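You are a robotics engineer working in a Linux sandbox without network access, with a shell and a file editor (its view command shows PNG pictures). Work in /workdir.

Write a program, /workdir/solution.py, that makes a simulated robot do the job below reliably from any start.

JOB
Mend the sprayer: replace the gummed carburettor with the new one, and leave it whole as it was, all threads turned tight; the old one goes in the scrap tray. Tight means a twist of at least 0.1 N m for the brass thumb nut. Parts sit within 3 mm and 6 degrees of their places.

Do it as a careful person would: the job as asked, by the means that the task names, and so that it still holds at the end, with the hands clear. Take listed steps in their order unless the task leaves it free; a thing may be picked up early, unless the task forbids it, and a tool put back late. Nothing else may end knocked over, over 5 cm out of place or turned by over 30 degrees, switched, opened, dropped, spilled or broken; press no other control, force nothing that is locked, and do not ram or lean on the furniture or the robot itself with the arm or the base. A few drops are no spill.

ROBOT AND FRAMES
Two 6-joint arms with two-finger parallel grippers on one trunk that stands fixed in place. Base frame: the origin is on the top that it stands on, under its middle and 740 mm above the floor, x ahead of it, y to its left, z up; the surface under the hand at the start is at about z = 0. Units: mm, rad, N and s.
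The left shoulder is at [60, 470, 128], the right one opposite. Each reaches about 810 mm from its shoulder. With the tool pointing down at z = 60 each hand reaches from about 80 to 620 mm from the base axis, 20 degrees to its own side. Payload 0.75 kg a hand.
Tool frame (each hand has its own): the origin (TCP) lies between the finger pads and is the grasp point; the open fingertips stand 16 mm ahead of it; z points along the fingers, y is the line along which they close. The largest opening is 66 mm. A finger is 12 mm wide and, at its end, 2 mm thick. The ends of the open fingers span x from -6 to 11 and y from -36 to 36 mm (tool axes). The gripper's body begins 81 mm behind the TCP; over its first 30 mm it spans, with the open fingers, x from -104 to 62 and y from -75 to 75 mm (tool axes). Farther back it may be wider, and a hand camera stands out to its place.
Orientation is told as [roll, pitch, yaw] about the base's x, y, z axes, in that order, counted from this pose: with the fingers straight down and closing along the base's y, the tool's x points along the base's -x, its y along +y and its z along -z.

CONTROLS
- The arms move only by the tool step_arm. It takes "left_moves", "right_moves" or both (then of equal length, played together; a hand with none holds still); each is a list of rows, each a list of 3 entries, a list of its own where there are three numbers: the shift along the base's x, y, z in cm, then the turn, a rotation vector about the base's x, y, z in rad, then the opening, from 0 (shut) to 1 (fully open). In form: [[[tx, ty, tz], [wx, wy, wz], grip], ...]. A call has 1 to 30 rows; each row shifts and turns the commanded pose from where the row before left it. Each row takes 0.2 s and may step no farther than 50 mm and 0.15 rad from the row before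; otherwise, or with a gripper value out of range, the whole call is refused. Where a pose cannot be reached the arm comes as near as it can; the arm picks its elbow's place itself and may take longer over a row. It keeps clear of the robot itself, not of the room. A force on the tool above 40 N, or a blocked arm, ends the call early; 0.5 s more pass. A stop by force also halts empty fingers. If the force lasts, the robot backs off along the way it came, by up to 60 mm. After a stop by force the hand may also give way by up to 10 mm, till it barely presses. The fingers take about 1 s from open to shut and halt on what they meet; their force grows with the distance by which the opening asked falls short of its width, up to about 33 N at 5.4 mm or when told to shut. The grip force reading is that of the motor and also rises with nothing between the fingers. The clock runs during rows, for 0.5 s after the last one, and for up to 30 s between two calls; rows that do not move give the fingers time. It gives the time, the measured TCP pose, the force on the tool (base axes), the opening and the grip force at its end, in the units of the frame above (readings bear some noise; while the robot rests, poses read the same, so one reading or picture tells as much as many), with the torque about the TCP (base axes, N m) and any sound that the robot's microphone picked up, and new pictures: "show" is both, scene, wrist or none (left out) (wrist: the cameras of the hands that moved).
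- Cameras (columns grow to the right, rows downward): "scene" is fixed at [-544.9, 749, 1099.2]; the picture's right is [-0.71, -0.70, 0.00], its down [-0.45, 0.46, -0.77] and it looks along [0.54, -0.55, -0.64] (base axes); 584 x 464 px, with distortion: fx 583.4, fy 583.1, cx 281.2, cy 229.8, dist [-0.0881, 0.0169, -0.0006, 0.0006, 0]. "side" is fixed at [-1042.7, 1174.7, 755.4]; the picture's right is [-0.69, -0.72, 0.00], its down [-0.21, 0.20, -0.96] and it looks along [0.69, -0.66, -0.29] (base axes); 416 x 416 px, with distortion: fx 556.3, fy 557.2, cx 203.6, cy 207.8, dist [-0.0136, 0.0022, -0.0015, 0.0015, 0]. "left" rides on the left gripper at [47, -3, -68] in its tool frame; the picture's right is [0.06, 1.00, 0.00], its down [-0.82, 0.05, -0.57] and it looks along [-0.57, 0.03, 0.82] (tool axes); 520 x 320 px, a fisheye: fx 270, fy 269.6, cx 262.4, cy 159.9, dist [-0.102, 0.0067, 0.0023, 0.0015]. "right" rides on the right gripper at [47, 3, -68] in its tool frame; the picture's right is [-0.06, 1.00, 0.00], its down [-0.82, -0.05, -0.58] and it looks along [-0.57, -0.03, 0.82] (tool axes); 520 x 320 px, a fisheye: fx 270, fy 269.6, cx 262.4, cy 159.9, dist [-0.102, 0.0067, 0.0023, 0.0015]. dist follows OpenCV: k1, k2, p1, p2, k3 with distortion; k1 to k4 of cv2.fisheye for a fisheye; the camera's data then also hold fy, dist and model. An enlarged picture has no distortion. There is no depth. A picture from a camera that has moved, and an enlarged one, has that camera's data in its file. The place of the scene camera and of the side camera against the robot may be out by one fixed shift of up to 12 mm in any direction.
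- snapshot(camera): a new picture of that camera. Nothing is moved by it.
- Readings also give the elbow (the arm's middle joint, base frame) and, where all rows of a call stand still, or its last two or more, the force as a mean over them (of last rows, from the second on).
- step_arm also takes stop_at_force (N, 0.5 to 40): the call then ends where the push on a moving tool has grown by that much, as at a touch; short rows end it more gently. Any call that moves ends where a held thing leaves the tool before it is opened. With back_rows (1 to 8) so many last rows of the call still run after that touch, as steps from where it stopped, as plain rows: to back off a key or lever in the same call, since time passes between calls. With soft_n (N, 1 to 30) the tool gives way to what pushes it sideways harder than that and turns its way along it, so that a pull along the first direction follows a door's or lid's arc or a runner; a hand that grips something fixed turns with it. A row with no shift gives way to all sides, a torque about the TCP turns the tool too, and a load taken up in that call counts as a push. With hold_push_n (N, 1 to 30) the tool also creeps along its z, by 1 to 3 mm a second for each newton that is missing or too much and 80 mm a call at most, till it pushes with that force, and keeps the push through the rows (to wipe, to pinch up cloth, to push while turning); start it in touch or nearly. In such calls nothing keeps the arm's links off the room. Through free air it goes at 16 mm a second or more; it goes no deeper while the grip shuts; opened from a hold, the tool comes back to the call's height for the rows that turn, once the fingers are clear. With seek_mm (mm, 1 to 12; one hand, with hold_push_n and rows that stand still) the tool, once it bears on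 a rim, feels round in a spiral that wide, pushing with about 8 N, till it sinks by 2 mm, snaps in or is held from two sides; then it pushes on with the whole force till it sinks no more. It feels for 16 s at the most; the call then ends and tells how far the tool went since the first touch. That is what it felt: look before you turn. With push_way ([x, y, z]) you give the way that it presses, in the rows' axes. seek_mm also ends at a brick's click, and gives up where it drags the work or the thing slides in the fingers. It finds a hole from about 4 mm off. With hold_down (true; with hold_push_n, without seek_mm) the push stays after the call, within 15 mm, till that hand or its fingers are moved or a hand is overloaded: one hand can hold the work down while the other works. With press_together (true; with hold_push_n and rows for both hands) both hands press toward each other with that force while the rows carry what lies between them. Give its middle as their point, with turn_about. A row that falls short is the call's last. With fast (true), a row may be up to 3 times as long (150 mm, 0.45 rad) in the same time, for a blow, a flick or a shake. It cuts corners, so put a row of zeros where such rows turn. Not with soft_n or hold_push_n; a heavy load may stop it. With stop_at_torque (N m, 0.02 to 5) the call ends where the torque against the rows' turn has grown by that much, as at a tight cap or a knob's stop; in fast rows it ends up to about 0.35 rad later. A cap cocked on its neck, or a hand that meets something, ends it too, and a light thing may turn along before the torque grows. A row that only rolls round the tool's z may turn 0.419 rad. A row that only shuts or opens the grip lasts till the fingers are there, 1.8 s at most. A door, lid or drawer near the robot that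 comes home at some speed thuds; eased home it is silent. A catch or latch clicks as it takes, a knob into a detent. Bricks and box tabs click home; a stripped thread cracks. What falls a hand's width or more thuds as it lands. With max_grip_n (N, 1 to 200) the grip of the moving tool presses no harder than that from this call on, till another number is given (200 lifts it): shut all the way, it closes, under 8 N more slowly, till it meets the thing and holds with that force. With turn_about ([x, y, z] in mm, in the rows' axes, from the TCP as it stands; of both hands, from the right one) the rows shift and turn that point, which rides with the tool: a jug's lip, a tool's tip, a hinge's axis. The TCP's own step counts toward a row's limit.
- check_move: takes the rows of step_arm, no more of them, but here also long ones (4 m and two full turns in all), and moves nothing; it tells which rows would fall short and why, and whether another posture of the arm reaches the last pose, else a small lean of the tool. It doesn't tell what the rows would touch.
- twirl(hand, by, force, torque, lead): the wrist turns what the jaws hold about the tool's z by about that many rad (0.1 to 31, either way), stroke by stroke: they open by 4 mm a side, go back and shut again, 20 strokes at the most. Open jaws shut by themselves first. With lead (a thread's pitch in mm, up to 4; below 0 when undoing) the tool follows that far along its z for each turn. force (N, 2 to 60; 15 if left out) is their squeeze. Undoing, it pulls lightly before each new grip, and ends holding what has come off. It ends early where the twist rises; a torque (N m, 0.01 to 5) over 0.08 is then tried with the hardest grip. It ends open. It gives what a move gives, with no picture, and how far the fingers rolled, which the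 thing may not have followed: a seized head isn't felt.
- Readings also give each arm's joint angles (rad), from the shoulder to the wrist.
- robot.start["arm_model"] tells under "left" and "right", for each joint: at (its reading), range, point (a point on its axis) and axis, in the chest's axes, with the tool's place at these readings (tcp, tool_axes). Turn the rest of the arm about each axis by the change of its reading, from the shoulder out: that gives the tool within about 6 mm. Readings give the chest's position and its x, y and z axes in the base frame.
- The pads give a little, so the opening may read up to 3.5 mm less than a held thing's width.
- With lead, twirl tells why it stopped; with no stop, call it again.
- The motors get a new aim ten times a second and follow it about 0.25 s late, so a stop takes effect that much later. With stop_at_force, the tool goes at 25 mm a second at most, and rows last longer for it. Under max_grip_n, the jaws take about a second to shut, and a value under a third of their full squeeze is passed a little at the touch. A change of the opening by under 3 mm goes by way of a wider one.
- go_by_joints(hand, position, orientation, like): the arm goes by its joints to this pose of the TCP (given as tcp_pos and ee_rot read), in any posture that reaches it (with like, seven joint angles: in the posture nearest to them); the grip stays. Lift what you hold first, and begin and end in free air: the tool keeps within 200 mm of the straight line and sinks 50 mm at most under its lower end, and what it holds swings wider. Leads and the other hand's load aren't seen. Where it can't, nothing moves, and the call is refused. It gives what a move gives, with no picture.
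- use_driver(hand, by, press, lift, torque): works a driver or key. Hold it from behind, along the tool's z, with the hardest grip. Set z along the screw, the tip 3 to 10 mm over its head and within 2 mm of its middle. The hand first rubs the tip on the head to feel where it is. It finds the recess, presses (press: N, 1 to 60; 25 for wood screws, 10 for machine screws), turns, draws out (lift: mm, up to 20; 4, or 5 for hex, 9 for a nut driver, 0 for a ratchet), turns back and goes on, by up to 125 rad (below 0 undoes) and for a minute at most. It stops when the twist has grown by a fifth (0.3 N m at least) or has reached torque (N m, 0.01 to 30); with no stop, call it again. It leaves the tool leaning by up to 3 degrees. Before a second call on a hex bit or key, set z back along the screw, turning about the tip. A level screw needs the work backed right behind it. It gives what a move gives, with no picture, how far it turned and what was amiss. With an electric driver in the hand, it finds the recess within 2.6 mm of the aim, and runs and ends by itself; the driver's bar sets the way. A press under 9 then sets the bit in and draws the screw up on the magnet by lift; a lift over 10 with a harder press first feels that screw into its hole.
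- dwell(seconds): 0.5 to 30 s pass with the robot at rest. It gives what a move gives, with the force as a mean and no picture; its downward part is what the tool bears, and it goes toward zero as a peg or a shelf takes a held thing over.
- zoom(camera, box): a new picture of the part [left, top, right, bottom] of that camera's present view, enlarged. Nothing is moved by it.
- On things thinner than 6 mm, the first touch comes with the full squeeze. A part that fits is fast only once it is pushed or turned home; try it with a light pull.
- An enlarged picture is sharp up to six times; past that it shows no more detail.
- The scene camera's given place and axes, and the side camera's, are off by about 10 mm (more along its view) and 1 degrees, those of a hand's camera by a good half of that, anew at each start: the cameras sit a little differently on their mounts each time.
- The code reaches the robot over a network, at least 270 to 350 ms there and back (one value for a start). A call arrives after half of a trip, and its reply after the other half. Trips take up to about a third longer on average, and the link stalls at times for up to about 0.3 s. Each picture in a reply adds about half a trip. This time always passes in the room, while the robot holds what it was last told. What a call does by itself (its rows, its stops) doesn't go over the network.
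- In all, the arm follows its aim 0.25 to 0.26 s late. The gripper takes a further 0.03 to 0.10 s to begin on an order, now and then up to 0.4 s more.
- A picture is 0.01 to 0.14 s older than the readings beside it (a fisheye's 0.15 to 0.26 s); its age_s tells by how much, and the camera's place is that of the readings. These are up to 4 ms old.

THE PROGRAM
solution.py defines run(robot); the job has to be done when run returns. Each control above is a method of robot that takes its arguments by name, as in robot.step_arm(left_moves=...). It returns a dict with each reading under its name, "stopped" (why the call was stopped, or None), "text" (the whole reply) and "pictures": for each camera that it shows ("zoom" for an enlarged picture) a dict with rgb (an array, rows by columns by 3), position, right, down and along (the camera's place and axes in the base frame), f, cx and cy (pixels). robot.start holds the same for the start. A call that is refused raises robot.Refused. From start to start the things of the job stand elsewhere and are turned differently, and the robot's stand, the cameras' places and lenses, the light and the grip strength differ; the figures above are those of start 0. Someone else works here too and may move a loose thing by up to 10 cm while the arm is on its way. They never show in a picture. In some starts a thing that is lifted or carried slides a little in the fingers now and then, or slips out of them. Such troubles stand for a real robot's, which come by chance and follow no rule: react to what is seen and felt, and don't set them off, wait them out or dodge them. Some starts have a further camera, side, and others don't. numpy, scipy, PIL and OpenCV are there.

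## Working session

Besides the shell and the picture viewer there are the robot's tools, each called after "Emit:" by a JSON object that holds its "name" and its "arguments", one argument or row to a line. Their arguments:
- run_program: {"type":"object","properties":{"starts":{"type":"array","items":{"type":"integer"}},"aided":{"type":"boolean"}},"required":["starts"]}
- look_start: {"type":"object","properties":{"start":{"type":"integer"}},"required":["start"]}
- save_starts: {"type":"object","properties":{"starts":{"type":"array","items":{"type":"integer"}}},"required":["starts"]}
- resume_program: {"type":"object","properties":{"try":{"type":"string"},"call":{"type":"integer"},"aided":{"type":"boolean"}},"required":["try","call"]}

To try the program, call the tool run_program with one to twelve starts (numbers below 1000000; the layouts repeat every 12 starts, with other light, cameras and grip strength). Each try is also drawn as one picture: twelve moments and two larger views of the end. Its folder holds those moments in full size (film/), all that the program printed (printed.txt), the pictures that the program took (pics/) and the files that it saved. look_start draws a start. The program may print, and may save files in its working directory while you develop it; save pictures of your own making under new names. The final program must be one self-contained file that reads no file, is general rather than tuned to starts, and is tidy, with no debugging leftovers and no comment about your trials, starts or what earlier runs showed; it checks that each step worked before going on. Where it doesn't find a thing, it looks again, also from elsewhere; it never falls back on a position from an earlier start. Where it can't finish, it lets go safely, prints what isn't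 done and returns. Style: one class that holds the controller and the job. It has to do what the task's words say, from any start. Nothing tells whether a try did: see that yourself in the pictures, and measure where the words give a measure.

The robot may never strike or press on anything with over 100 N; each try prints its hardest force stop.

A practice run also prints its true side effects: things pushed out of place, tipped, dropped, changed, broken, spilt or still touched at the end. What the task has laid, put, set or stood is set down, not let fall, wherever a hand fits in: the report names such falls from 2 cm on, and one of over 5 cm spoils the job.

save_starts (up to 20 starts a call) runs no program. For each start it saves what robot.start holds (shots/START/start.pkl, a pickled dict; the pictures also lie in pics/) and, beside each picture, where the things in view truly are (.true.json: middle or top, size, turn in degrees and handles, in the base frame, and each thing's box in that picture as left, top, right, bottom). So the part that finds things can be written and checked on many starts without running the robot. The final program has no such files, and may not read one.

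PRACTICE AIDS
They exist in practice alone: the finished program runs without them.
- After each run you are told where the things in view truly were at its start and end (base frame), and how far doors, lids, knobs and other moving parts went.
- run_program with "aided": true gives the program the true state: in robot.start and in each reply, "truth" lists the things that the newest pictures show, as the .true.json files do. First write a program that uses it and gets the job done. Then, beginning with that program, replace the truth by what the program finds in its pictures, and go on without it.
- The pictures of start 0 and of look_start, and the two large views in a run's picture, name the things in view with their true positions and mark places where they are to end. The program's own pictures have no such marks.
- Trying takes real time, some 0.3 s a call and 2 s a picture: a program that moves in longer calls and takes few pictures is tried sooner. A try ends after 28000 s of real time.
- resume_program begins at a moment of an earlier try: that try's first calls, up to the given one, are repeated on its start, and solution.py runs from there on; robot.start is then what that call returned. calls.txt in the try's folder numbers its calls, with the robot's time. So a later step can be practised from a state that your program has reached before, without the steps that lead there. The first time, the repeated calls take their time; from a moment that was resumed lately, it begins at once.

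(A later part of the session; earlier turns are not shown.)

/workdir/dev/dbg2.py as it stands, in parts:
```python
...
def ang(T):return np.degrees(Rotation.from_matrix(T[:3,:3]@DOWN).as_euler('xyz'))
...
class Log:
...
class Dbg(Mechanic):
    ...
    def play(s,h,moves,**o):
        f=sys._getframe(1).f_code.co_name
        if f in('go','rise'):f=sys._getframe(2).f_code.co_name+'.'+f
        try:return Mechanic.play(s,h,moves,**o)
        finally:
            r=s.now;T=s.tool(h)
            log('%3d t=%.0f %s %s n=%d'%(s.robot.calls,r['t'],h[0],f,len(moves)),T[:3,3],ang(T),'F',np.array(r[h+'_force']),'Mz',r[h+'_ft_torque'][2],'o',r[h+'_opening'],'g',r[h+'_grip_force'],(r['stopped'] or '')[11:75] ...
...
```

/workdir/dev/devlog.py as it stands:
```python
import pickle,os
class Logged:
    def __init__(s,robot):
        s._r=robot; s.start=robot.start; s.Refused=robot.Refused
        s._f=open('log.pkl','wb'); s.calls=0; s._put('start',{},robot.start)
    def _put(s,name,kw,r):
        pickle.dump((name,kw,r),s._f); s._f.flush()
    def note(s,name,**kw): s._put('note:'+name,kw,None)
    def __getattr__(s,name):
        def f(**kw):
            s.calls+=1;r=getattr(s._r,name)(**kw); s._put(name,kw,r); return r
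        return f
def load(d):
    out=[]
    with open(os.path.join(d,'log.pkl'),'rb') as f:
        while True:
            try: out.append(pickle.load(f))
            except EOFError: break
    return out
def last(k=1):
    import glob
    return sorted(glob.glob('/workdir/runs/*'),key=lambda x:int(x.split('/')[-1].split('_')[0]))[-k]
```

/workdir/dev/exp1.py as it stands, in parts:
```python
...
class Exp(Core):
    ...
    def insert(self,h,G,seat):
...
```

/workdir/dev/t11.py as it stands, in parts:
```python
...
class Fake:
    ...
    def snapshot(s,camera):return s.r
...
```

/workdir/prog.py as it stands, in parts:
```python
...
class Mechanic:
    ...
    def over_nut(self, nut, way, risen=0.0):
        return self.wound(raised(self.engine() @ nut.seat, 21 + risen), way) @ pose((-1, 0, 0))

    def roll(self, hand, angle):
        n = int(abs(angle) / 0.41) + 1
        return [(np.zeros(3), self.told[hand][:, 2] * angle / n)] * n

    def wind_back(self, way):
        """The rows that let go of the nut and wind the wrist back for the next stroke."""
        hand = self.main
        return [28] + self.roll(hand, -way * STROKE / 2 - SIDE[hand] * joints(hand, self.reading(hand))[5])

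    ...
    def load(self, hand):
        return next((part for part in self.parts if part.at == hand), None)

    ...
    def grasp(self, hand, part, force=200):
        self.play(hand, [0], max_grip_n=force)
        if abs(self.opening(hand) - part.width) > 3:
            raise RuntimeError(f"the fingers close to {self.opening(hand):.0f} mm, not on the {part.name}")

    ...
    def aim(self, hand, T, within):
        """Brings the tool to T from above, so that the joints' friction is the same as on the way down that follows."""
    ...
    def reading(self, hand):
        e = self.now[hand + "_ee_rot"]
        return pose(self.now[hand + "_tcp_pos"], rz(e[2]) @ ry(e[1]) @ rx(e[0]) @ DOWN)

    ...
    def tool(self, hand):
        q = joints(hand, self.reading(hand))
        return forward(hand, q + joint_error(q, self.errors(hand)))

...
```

View /workdir/runs/019_start19/film.png

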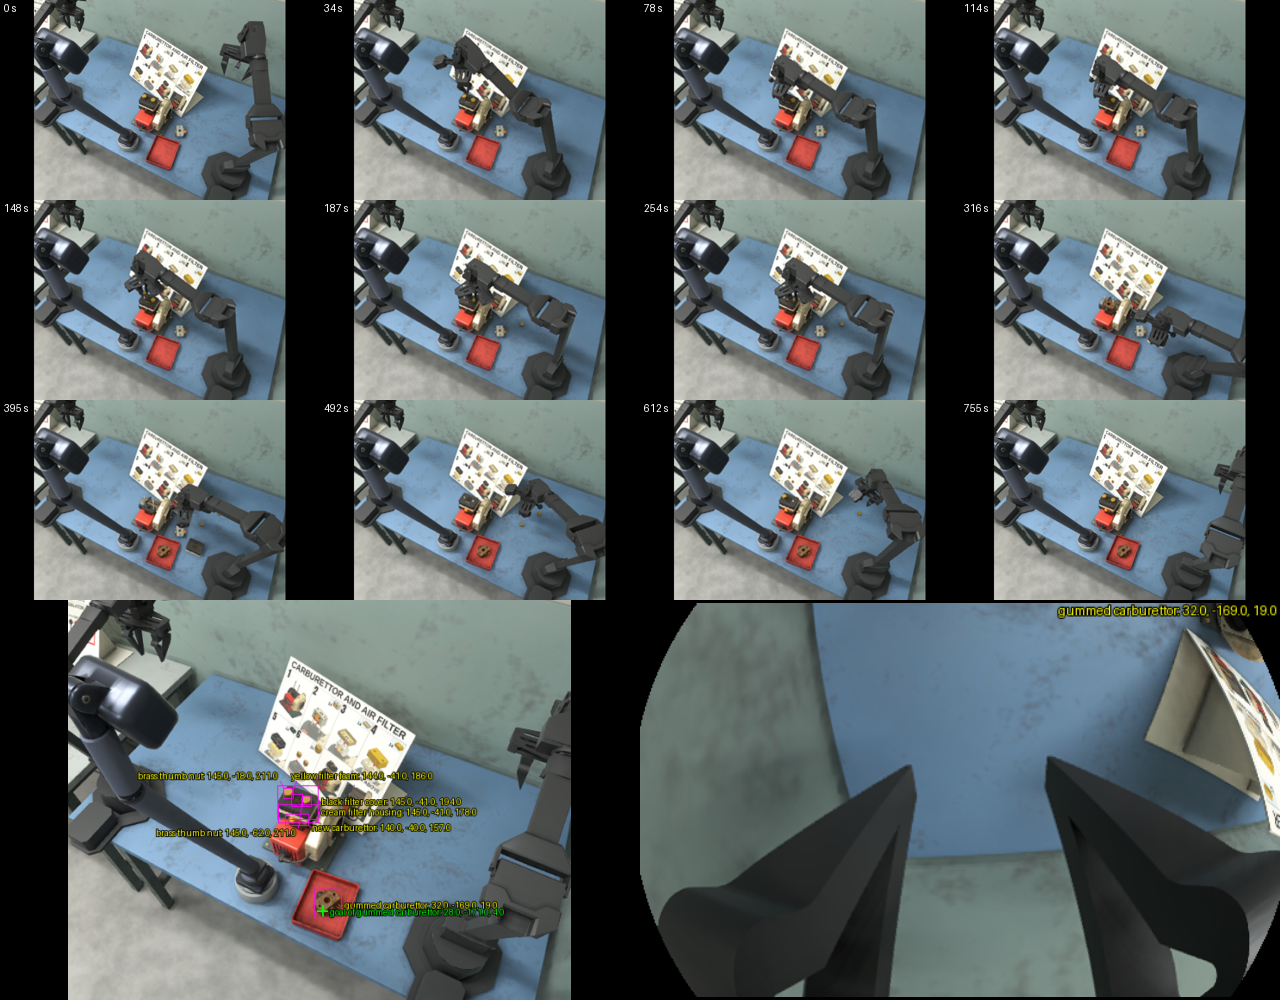

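```bash
cd /workdir && cat > solution.py <<'E'
import sys,pickle
sys.path.insert(0,'/workdir/dev')
from dbg2 import *
def run(robot):
    Log.f=open('trace.txt','w')
    m=Dbg(Logged(robot));vars(m).update(pickle.load(open('/workdir/runs/019_start19/ck7.pkl','rb')));m.now=robot.start
    h='right';nut=m.nuts[0];nut.at='engine';m.told[h]=m.reading(h)[:3,:3]
    def mz(n=1):
        out=[]
        for k in range(n):m.now=m.robot.dwell(seconds=.5);out.append(m.now[h+'_ft_torque'][2])
        return out
    def yaw():
        r=m.robot.snapshot(camera=h);return [(x['yaw'],x['centre'][1]) for x in r['truth'] if 'nut' in x['name']]
    m.play(h,m.wind_back(1));m.aim(h,m.over_nut(nut,1),.8)
    m.play(h,m.roll(h,-.2));print('back',mz(4))
    m.play(h,m.roll(h,.3));print('idle',m.now[h+'_ft_torque'][2],mz(4),yaw())
    for g in(16,22,28,200):
        m.grasp(h,nut,g);out=[]
        for k in range(8):
            m.play(h,m.roll(h,.06));out.append((round(ang(m.tool(h))[2],1),m.now[h+'_ft_torque'][2]))
        print(g,m.now[h+'_grip_force'],' '.join('%.1f:%.2f'%o for o in out),mz(4),yaw(),[l for l in m.now['text'].split('\n') if not l.startswith(('left','right','chest','t:'))])
        m.play(h,[28]+m.roll(h,.1));print('  idle',mz(2))
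E
```

```text
(no output)
```

Emit:
{"name": "resume_program", "arguments": {
  "try": "019_start19",
  "call": 264,
  "aided": true
}}

```text
start 19: the program ran to its end; ended at 690 s after 84 calls; force stops 0; side effects: none; picture: runs/020_start19/film.png
truly, at the start (base frame, mm): new carburettor middle [160.0, -203.0, 15.0], turned 27.0 degrees; cream filter housing middle [145.0, -40.0, 178.0], turned -90.0 degrees; yellow filter foam middle [145.0, -40.0, 186.0], turned -90.0 degrees; black filter cover middle [145.0, -40.0, 194.0], turned -90.0 degrees; brass thumb nut middle [145.0, -18.0, 211.0], turned -90.0 degrees; brass thumb nut middle [145.0, -62.0, 211.0], turned -90.0 degrees; gummed carburettor middle [140.0, -40.0, 157.0], turned -90.0 degrees; scrap tray top [28.0, -171.0, 4.0], turned 6.0 degrees
truly, at the end (base frame, mm): new carburettor middle [140.0, -41.0, 157.0], turned -91.0 degrees; cream filter housing middle [145.0, -41.0, 178.0], turned -89.0 degrees; yellow filter foam middle [144.0, -41.0, 186.0], turned -89.0 degrees; black filter cover middle [145.0, -41.0, 194.0], turned -89.0 degrees; brass thumb nut middle [145.0, -18.0, 211.0], turned -50.0 degrees; brass thumb nut middle [356.0, -340.0, 8.0], turned 141.0 degrees; gummed carburettor middle [32.0, -168.0, 19.0], turned 157.0 degrees; scrap tray top [28.0, -171.0, 4.0], turned 6.0 degrees; carburettor leaflet middle [401.0, -1.0, 133.0], turned -109.0 degrees; scrap tray middle [28.0, -171.0, 12.0], turned 6.0 degrees
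back [-0.01, -0.01, 0.0, 0.01]
idle 0.01 [0.04, 0.05, 0.05, 0.04] [(-41.0, -18.0), (141.0, -340.0)]
16 13.5 -128.4:0.15 -131.4:0.07 -135.0:0.09 -138.8:0.05 -142.2:0.05 -145.5:0.02 -148.6:0.13 -151.4:0.21 [0.15, 0.11, 0.1, 0.09] [(-42.0, -18.0), (141.0, -340.0)] []
  idle [0.0, 0.03]
22 17.2 -160.3:0.21 -163.9:0.14 -167.3:0.15 -171.1:0.15 -174.5:0.13 -178.1:0.05 178.4:0.08 175.5:0.12 [0.14, 0.13, 0.13, 0.07] [(-43.0, -18.0), (141.0, -340.0)] []
  idle [0.03, 0.06]
28 26.6 166.5:0.30 163.0:0.28 159.4:0.28 156.2:0.24 152.4:0.24 148.9:0.17 144.8:0.11 141.3:0.08 [0.04, 0.05, 0.03, 0.04] [(-47.0, -18.0), (141.0, -340.0)] []
  idle [0.04, 0.03]
200 33.1 132.3:0.21 129.6:0.30 126.4:0.34 122.7:0.31 118.7:0.18 114.8:0.18 112.3:0.28 108.4:0.15 [0.12, 0.11, 0.1, 0.09] [(-50.0, -18.0), (141.0, -340.0)] []
  idle [-0.01, -0.01]
```

```bash
cd /workdir; wc -l prog.py; sed -n 1,420p prog.py
```

```text
1393 prog.py
"""Mends the sprayer: swaps its gummed carburettor for the new one and puts filter and nuts back."""
from types import SimpleNamespace

import cv2
import numpy as np
from scipy.spatial.transform import Rotation

# ---------------------------------------------------------------- poses

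def pose(p=(0, 0, 0), R=None):
    T = np.eye(4)
    T[:3, 3] = p
    if R is not None:
        T[:3, :3] = R
    return T


def rx(a):
    c, s = np.cos(a), np.sin(a)
    return np.array([[1, 0, 0], [0, c, -s], [0, s, c]])


def ry(a):
    c, s = np.cos(a), np.sin(a)
    return np.array([[c, 0, s], [0, 1, 0], [-s, 0, c]])


def rz(a):
    c, s = np.cos(a), np.sin(a)
    return np.array([[c, -s, 0], [s, c, 0], [0, 0, 1]])


def level(x, y, z, yaw=0.0):
    return pose((x, y, z), rz(yaw))


def yaw_of(T):
    return np.arctan2(T[1, 0], T[0, 0])


def inv(T):
    return pose(-T[:3, :3].T @ T[:3, 3], T[:3, :3].T)


def carry(T, P):
    return np.asarray(P, float) @ T[:3, :3].T + T[:3, 3]


def rotvec(R):
    return Rotation.from_matrix(R).as_rotvec()


def twist(x):
    return pose(x[:3], cv2.Rodrigues(np.array(x[3:], float))[0])


def untwist(T):
    return np.r_[T[:3, 3], rotvec(T[:3, :3])]


def raised(T, dz):
    return pose((0, 0, dz)) @ T


def unit(v):
    return v / (np.linalg.norm(v, axis=-1, keepdims=True) + 1e-12)


def wrap(a):
    return (a + np.pi) % (2 * np.pi) - np.pi


def apart(A, B):
    return np.linalg.norm(A[:2, 3] - B[:2, 3])


def steps(d, w=(0, 0, 0), pace=25.0):
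    """A shift d and a turn w, cut into rows of at most pace."""
    d, w = np.asarray(d, float), np.asarray(w, float)
    n = int(max(np.ceil(np.linalg.norm(d) / pace), np.ceil(np.linalg.norm(w) / 0.145), 1))
    return [(d / n, w / n)] * n


def between(A, B):
    return B[:3, 3] - A[:3, 3], rotvec(B[:3, :3] @ A[:3, :3].T)


# ---------------------------------------------------------------- arm

DOWN = np.diag([-1.0, 1.0, -1.0])
SIDE = {"left": -1, "right": 1}
OTHER = {"left": "right", "right": "left"}
UPPER, CRANK, FORE, HAND = np.hypot(300, 60), np.arctan2(60, 300), 300.0, 199.8
JAWS = 66.0
LEAST = np.array([-3.0, -1.75, 0.3, -2.0, 0.3, -2.95])
MOST = np.array([3.0, 1.2, 3.0, 2.0, 2.15, 2.95])
# Per arm: joint offsets, sag, and the shift and turn of the hand's camera.
ARM_SPREAD = np.r_[[0.025, 0.02, 0.02, 0.04, 0.03, 0.04], [0.008, 0.012, 0.008], [0.4, 0.3, 0.7], [0.005] * 3]


def shoulder(hand):
    return np.array([60.0, -470.0 * SIDE[hand], 128.0])


def forward(hand, q):
    g = SIDE[hand]
    waist = rz(g * q[0])
    elbow = shoulder(hand) + waist @ ry(q[1] + CRANK)[:, 2] * UPPER
    R = waist @ ry(q[1] + q[2])
    wrist = elbow + R[:, 2] * FORE
    R = R @ rz(g * q[3]) @ ry(q[4]) @ rz(g * q[5])
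    return pose(wrist + R[:, 2] * HAND, R)


def joints(hand, T):
    g = SIDE[hand]
    d = T[:3, 3] - T[:3, 2] * HAND - shoulder(hand)
    span = min(np.linalg.norm(d), UPPER + FORE - 1e-3)
    waist = np.arctan2(d[1], d[0])
    upper = np.arctan2(np.hypot(d[0], d[1]), d[2])
    upper -= np.arccos((UPPER**2 + span**2 - FORE**2) / (2 * UPPER * span))
    bend = np.pi - np.arccos((UPPER**2 + FORE**2 - span**2) / (2 * UPPER * FORE))
    M = (rz(waist) @ ry(upper + bend)).T @ T[:3, :3]
    return np.array([g * waist, upper - CRANK, bend + CRANK, g * np.arctan2(M[1, 2], M[0, 2]),
                     np.arccos(np.clip(M[2, 2], -1, 1)), g * np.arctan2(M[2, 1], -M[2, 0])])


def downward(x, y, z, yaw=0.0):
    return pose((x, y, z), rz(yaw) @ DOWN)


def heading(T):
    return np.arctan2(-T[1, 0], -T[0, 0])


def joint_error(q, k):
    """How far the joints truly stand from their readings: offsets k[:6], sag k[6:9]."""
    tool = np.sin(q[1] + q[2] + q[4])
    fore = np.sin(q[1] + q[2]) + 0.25 * tool
    upper = fore + 1.5 * np.sin(q[1] + CRANK)
    return k[:6] + np.array([0, k[6] * upper, k[7] * fore, 0, k[8] * tool, 0])


# ---------------------------------------------------------------- cameras

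def make_view(picture):
    axes = np.array([picture["right"], picture["down"], picture["along"]]).T
    rgb = np.ascontiguousarray(picture["rgb"])
    soft = cv2.GaussianBlur(np.sqrt(rgb.astype(np.float32) + 8) * 16, (0, 0), 0.8)
    r, g, b = np.moveaxis(np.log(cv2.GaussianBlur(rgb.astype(np.float32), (0, 0), 0.8) + 10), 2, 0)
    return SimpleNamespace(
        tone=np.dstack([r - g, b - g, (r + g + b) / 3]),
        rgb=rgb, gx=cv2.Sobel(soft, cv2.CV_32F, 1, 0) / 8, gy=cv2.Sobel(soft, cv2.CV_32F, 0, 1) / 8,
        f=np.array([picture["f"], picture.get("fy", picture["f"])]),
        c=np.array([picture["cx"], picture["cy"]]), dist=picture.get("dist"),
        fisheye=picture.get("model") == "fisheye", blind=np.zeros(rgb.shape[:2], bool),
        pose=pose(picture["position"], Rotation.from_matrix(axes).as_matrix()))


def project(view, P):
    k = view.dist
    if view.fisheye:
        r = np.hypot(P[..., 0], P[..., 1]) + 1e-9
        t = np.arctan2(r, P[..., 2])
        u = t * t
        xy = P[..., :2] * (t * (1 + u * (k[0] + u * (k[1] + u * (k[2] + u * k[3])))) / r)[..., None]
    else:
        xy = P[..., :2] / np.maximum(P[..., 2:], 1e-3)
        if k is not None:
            u = np.minimum((xy * xy).sum(-1, keepdims=True), 1.5)
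            xy = xy * (1 + u * (k[0] + u * k[1]))
    return xy * view.f + view.c


def sight_line(view, uv):
    want = (np.asarray(uv, float) - view.c) / view.f
    xy = want.copy()
    for _ in range(12):
        if view.fisheye:
            t = np.linalg.norm(xy, axis=-1, keepdims=True) + 1e-9
            ray = np.concatenate([xy * np.sin(t) / t, np.cos(t)], -1)
        else:
            ray = unit(np.concatenate([xy, np.ones_like(xy[..., :1])], -1))
        xy += want - (project(view, ray) - view.c) / view.f
    return ray


def sample(image, uv, how=cv2.INTER_LINEAR):
    m = uv.reshape(-1, uv.shape[-2], 2).astype(np.float32)
    out = np.concatenate([cv2.remap(image, m[i:i + 30000], None, how) for i in range(0, len(m), 30000)])
    return out.reshape(uv.shape[:-1] + image.shape[2:])


# ---------------------------------------------------------------- shapes and their outlines

def rounded(a, b, r, at=(0, 0)):
    t = (np.linspace(0, np.pi / 2, 6) + np.arange(4)[:, None] * np.pi / 2)
    corners = np.array([[1, 1], [-1, 1], [-1, -1], [1, -1]]) * [a / 2 - r, b / 2 - r]
    return (corners[:, None] + r * np.stack([np.cos(t), np.sin(t)], -1)).reshape(-1, 2) + at


def circle(r, at=(0, 0)):
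    t = np.arange(24) * np.pi / 12
    return r * np.c_[np.cos(t), np.sin(t)] + at


def trace(polygon, z, step):
    """Points (first three columns) and directions (last three) along a level polygon."""
    e = np.roll(polygon, -1, 0) - polygon
    ends = np.r_[0, np.cumsum(np.linalg.norm(e, axis=1))]
    n = max(int(ends[-1] / step), 14)
    t = (np.arange(n) + 0.5) * ends[-1] / n
    i = np.searchsorted(ends, t) - 1
    return np.c_[polygon[i] + unit(e[i]) * (t - ends[i])[:, None], np.full(n, z), unit(e[i]), np.zeros(n)]


def prism(polygon, z0, z1, edges="top bottom side", marks=(), step=2.0):
    """An upright convex solid; edges names the ones that show, marks are openings in its top."""
    e = unit(np.roll(polygon, -1, 0) - polygon)
    n = np.c_[e[:, 1], -e[:, 0]]
    lines = [np.zeros((0, 6))] + [trace(m, z1, step) for m in marks]
    lines += [trace(polygon, z, step) for z, name in ((z1, "top"), (z0, "bottom")) if name in edges]
    return SimpleNamespace(
        polygon=polygon, lines=np.concatenate(lines),
        heights=np.arange(z0 + step / 2, z1, step) if "side" in edges else [],
        normals=np.r_[np.c_[n, np.zeros(len(n))], [[0, 0, 1], [0, 0, -1]]],
        offsets=np.r_[(n * polygon).sum(1), z1, -z0])


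def wire(lines):
    return SimpleNamespace(polygon=None, lines=lines, heights=[])


def hidden(solid, eye, P, grow=-0.05):
    """Which of the points P the solid hides from the eye."""
    if solid.polygon is None:
        return np.zeros(len(P), bool)
    rate = (P - eye) @ solid.normals.T
    t = (solid.offsets + grow - solid.normals @ eye) / np.where(rate == 0, 1e-9, rate)
    enter, leave = np.where(rate < 0, t, 0).max(1), np.where(rate >= 0, t, 9).min(1)
    return (enter < leave) & (enter < 1 - 0.3 / np.linalg.norm(P - eye, axis=1))


def outline(view, T, shape):
    """The points and directions of the edges of shape that show when it stands at T in the camera's frame."""
    eye = inv(T)[:3, 3]
    lines = [s.lines for s in shape]
    for s in shape:
        if len(s.heights):
            facing = s.normals[:-2] @ eye > s.offsets[:-2]
            for corner in s.polygon[facing != np.roll(facing, 1)]:
                lines.append(np.array([[*corner, z, 0, 0, 1] for z in s.heights]))
    lines = np.concatenate(lines)
    uv = project(view, carry(T, lines[:, :3]))
    keep = ((uv > 3) & (uv < np.array(view.blind.shape[::-1]) - 4)).all(1)
    lines, uv = lines[keep], uv[keep].astype(int)
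    lines = lines[~view.blind[uv[:, 1], uv[:, 0]]]
    for s in shape:
        lines = lines[~hidden(s, eye, lines[:, :3])]
    return lines[:, :3], lines[:, 3:]


def edge_pixels(view, T, P, D):
    uv = project(view, carry(T, P))
    t = unit(project(view, carry(T, P + 0.2 * D)) - uv)
    return uv, np.stack([t[..., 1], -t[..., 0]], -1)


def edge_strength(view, uv, n, how=cv2.INTER_CUBIC):
    gx, gy = sample(view.gx, uv, how), sample(view.gy, uv, how)
    across = np.linalg.norm(gx * n[..., :1] + gy * n[..., 1:], axis=-1)
    along = np.linalg.norm(gx * n[..., 1:] - gy * n[..., :1], axis=-1)
    return np.maximum(across - 0.5 * along, 0)


def slide(view, T, shape, reach, turns=(0,), scales=(1,)):
    """Poses near T, best first, at which the outline lies on edges after a shift of up to reach pixels."""
    P, D = outline(view, T, shape)
    if len(P) < 12:
        return [T]
    pick = np.linspace(0, len(P) - 1, min(len(P), 90)).astype(int)
    P, D = P[pick], D[pick]
    s = np.arange(-reach, reach + 1, 2.0)
    shifts = np.stack(np.meshgrid(s, s), -1).reshape(-1, 2)
    found = []
    for turn in turns:
        for scale in scales:
            middle = carry(T, P.mean(0))
            T1 = pose(middle * (scale - 1)) @ T @ level(0, 0, 0, turn)
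            uv, n = edge_pixels(view, T1, P, D)
            score = np.tanh(edge_strength(view, uv + shifts[:, None], n, cv2.INTER_LINEAR) / 6).mean(1)
            middle = carry(T1, P.mean(0))
            there = sight_line(view, project(view, middle) + shifts[score.argmax()]) * np.linalg.norm(middle)
            found.append((score.max(), pose(there - middle) @ T1))
    return [T1 for _, T1 in sorted(found, key=lambda f: -f[0])]


def fit(view, T, shape, prior, spread, ranges=(6, 4, 3, 2, 2)):
    """Draws the outline of shape onto the picture's edges; spread is the covariance of the prior pose."""
    stiffness = np.linalg.inv(spread)
    for reach in ranges:
        P, D = outline(view, T, shape)
        if len(P) < 12:
            return SimpleNamespace(T=T, score=0.0, information=np.zeros((6, 6)), doubt=0.0)
        uv, n = edge_pixels(view, T, P, D)
        s = np.arange(-reach - 1.5, reach + 1.51, 0.5)
        profile = edge_strength(view, uv[:, None] + s[:, None] * n[:, None], n[:, None])
        a, b, c = profile[:, :-2], profile[:, 1:-1], profile[:, 2:]
        place = s[1:-1] + np.clip(0.25 * (a - c) / np.minimum(a - 2 * b + c, -1e-6), -0.5, 0.5)
        merit = np.where((b >= a) & (b > c), np.tanh(np.maximum(b - 1, 0) / 6), 0)
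        rows = np.arange(len(P))
        for step in range(5):
            moved = [((project(view, carry(T @ twist(e), P)) - uv) * n).sum(1)
                     for e in np.r_[np.zeros((1, 6)), np.eye(6) * 1e-4]]
            J = (np.array(moved[1:]) - moved[0]).T / 1e-4
            gap = moved[0][:, None] - place
            weight = merit / (1 + (gap / max(reach * 0.5 * 0.85**step, 0.7))**2)**1.5
            best = weight.argmax(1)
            gap, weight = gap[rows, best], weight[rows, best] * 0.25
            information = J.T @ (J * weight[:, None])
            off = untwist(inv(prior) @ T)
            T = T @ twist(-np.linalg.solve(information + stiffness, J.T @ (weight * gap) + stiffness @ off))
    good = (merit[rows, best] > 0.15) & (abs(gap) < 1)
    return SimpleNamespace(T=T, score=good.mean(), information=information, doubt=off @ stiffness @ off)


def sigmas(*s):
    return np.diag(np.square(s))


# Straight edges of one finger that the hand's camera sees, from the middle of its gripping face.
FINGER_EDGES = np.array([[[7.6, 0.0, 16.0], [-0.4, 0.0, 16.0]], [[-1.4, 0.04, 14.01], [-25.06, 6.45, -52.76]],
                         [[9.13, 2.25, 14.64], [18.61, 23.8, -33.7]], [[10.8, 5.96, -43.42], [19.44, 7.16, -52.66]],
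                         [[16.21, 7.47, -55.8], [2.0, 7.06, -55.91]]])
FINGER_RIM = np.array([[-25.4, 6.5, -53], [-1.4, 0, 14], [-1.4, 0, 16], [9.1, 0, 16], [9.1, 2.3, 16],
                       [18.6, 24, -33.7], [34, 30, -45], [34, 45, -60], [4, 45, -60]])


def finger_shape(opening):
    t = np.linspace(0.03, 0.97, 20)[:, None, None]
    P = (FINGER_EDGES[:, 0] * (1 - t) + FINGER_EDGES[:, 1] * t).reshape(-1, 3) + [0, opening / 2, 0]
    lines = np.c_[P, np.tile(unit(FINGER_EDGES[:, 1] - FINGER_EDGES[:, 0]), (20, 1))]
    return [wire(np.r_[lines, lines * [1, -1, 1, 1, -1, 1]])]


def finger_mask(view, eye, opening):
    mask = np.zeros(view.blind.shape, np.uint8)
    rim = np.linspace(FINGER_RIM, np.roll(FINGER_RIM, -1, 0), 12, axis=1).reshape(-1, 3) + [0, opening / 2, 0]
    for g in (1, -1):
        cv2.fillPoly(mask, [np.int32(project(view, carry(inv(eye), rim * [1, g, 1])).round())], 1)
    return cv2.dilate(mask, np.ones((7, 7))) > 0


# ---------------------------------------------------------------- finding things by their colours

def ramp(x, low, high):
    return np.clip((x - low) / (high - low), 0, 1) * 2 - 1


def colours(view, bench):
    """How well each pixel matches each colour, from -1 to 1; bench is the tint of the bench in this camera."""
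    red, blue, light = np.moveaxis(view.tone, 2, 0)
    glare = ramp(view.rgb[..., 0].astype(np.float32), 215, 245)
    other = np.maximum(ramp(np.linalg.norm(view.tone[..., :2] - bench, axis=2), 0.13, 0.27), glare)
    plain = light[(other < 0) & ~view.blind]
    light = light - np.median(plain if len(plain) > 500 else light)
    window = np.ones((21, 21))
    paper = cv2.morphologyEx(np.minimum(ramp(light, 0.05, 0.35), other), cv2.MORPH_CLOSE, window)
    ink = cv2.dilate(cv2.morphologyEx(light, cv2.MORPH_BLACKHAT, window[:9, :9]), np.ones((41, 41)))
    return {"other": other, "red": ramp(red + np.minimum(blue, 0), 0.25, 0.55), "dark": ramp(-light, 0.1, 0.5),
            "brass": np.maximum(np.minimum(ramp(-blue, 0.25, 0.55), ramp(red + blue, 0.4, 0.1)), glare),
            "orange": np.minimum(ramp(red, 0.1, 0.35), ramp(-blue, 0.15, 0.45)),
            "print": np.minimum(paper, ramp(ink, 0.15, 0.35))}


def ground(centre, radius, cell):
    s = np.arange(-int(radius / cell), int(radius / cell) + 1) * cell
    return np.stack(np.meshgrid(s, s), -1) + centre


def lookup(view, xy, z):
    """The pixels of the points xy at the height z, and whether the view shows them."""
    P = carry(inv(view.pose), np.concatenate([xy, np.full(xy.shape[:-1] + (1,), z)], -1))
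    uv = project(view, P)
    return uv, (sample(np.float32(~view.blind), uv) > 0.99) & (P[..., 2] > 0.45 * np.linalg.norm(P, axis=-1))


def plan(views, colour, xy, z):
    """One colour at the points xy of the level z, as the views show it; 0 where none does."""
    total, count = 0, 0
    for view in views:
        uv, seen = lookup(view, xy, z)
        total, count = total + seen * sample(view.colours[colour], uv), count + seen
    return np.float32(total / np.maximum(count, 1))


def search(views, pattern, centre, radius, cell, turns):
    """The best level pose of a pattern within radius of centre, and its score (1 at best).

    A pattern's layers are: colour, height, polygon, width of a rim that lacks the colour, weight.
    """
    size = max(np.linalg.norm(polygon, axis=1).max() + rim for _, _, polygon, rim, _ in pattern)
    xy = ground(centre, radius + size, cell)
    half = int(size / cell) + 1
    plans = [plan(views, colour, xy, z) for colour, z, *_ in pattern]
    outside = np.linalg.norm(xy - centre, axis=2) > radius
    found = []
    for turn in turns:
        score = 0
        for layer, (_, _, polygon, rim, weight) in zip(plans, pattern):
            mask = np.zeros((2 * half + 1,) * 2, np.uint8)
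            corners = polygon @ rz(turn)[:2, :2].T / cell + half
            cv2.fillPoly(mask, [np.int32(corners * 16)], 1, shift=4)
            kernel = mask / mask.sum()
            if rim:
                around = (cv2.distanceTransform(1 - mask, cv2.DIST_L2, 5) <= rim / cell) & (mask == 0)
                kernel = (kernel - around / around.sum()) / 2
            score = score + weight * cv2.filter2D(layer, -1, kernel)
        score[outside] = -9
        found.append((score.max(), *xy.reshape(-1, 2)[score.argmax()], turn))
```

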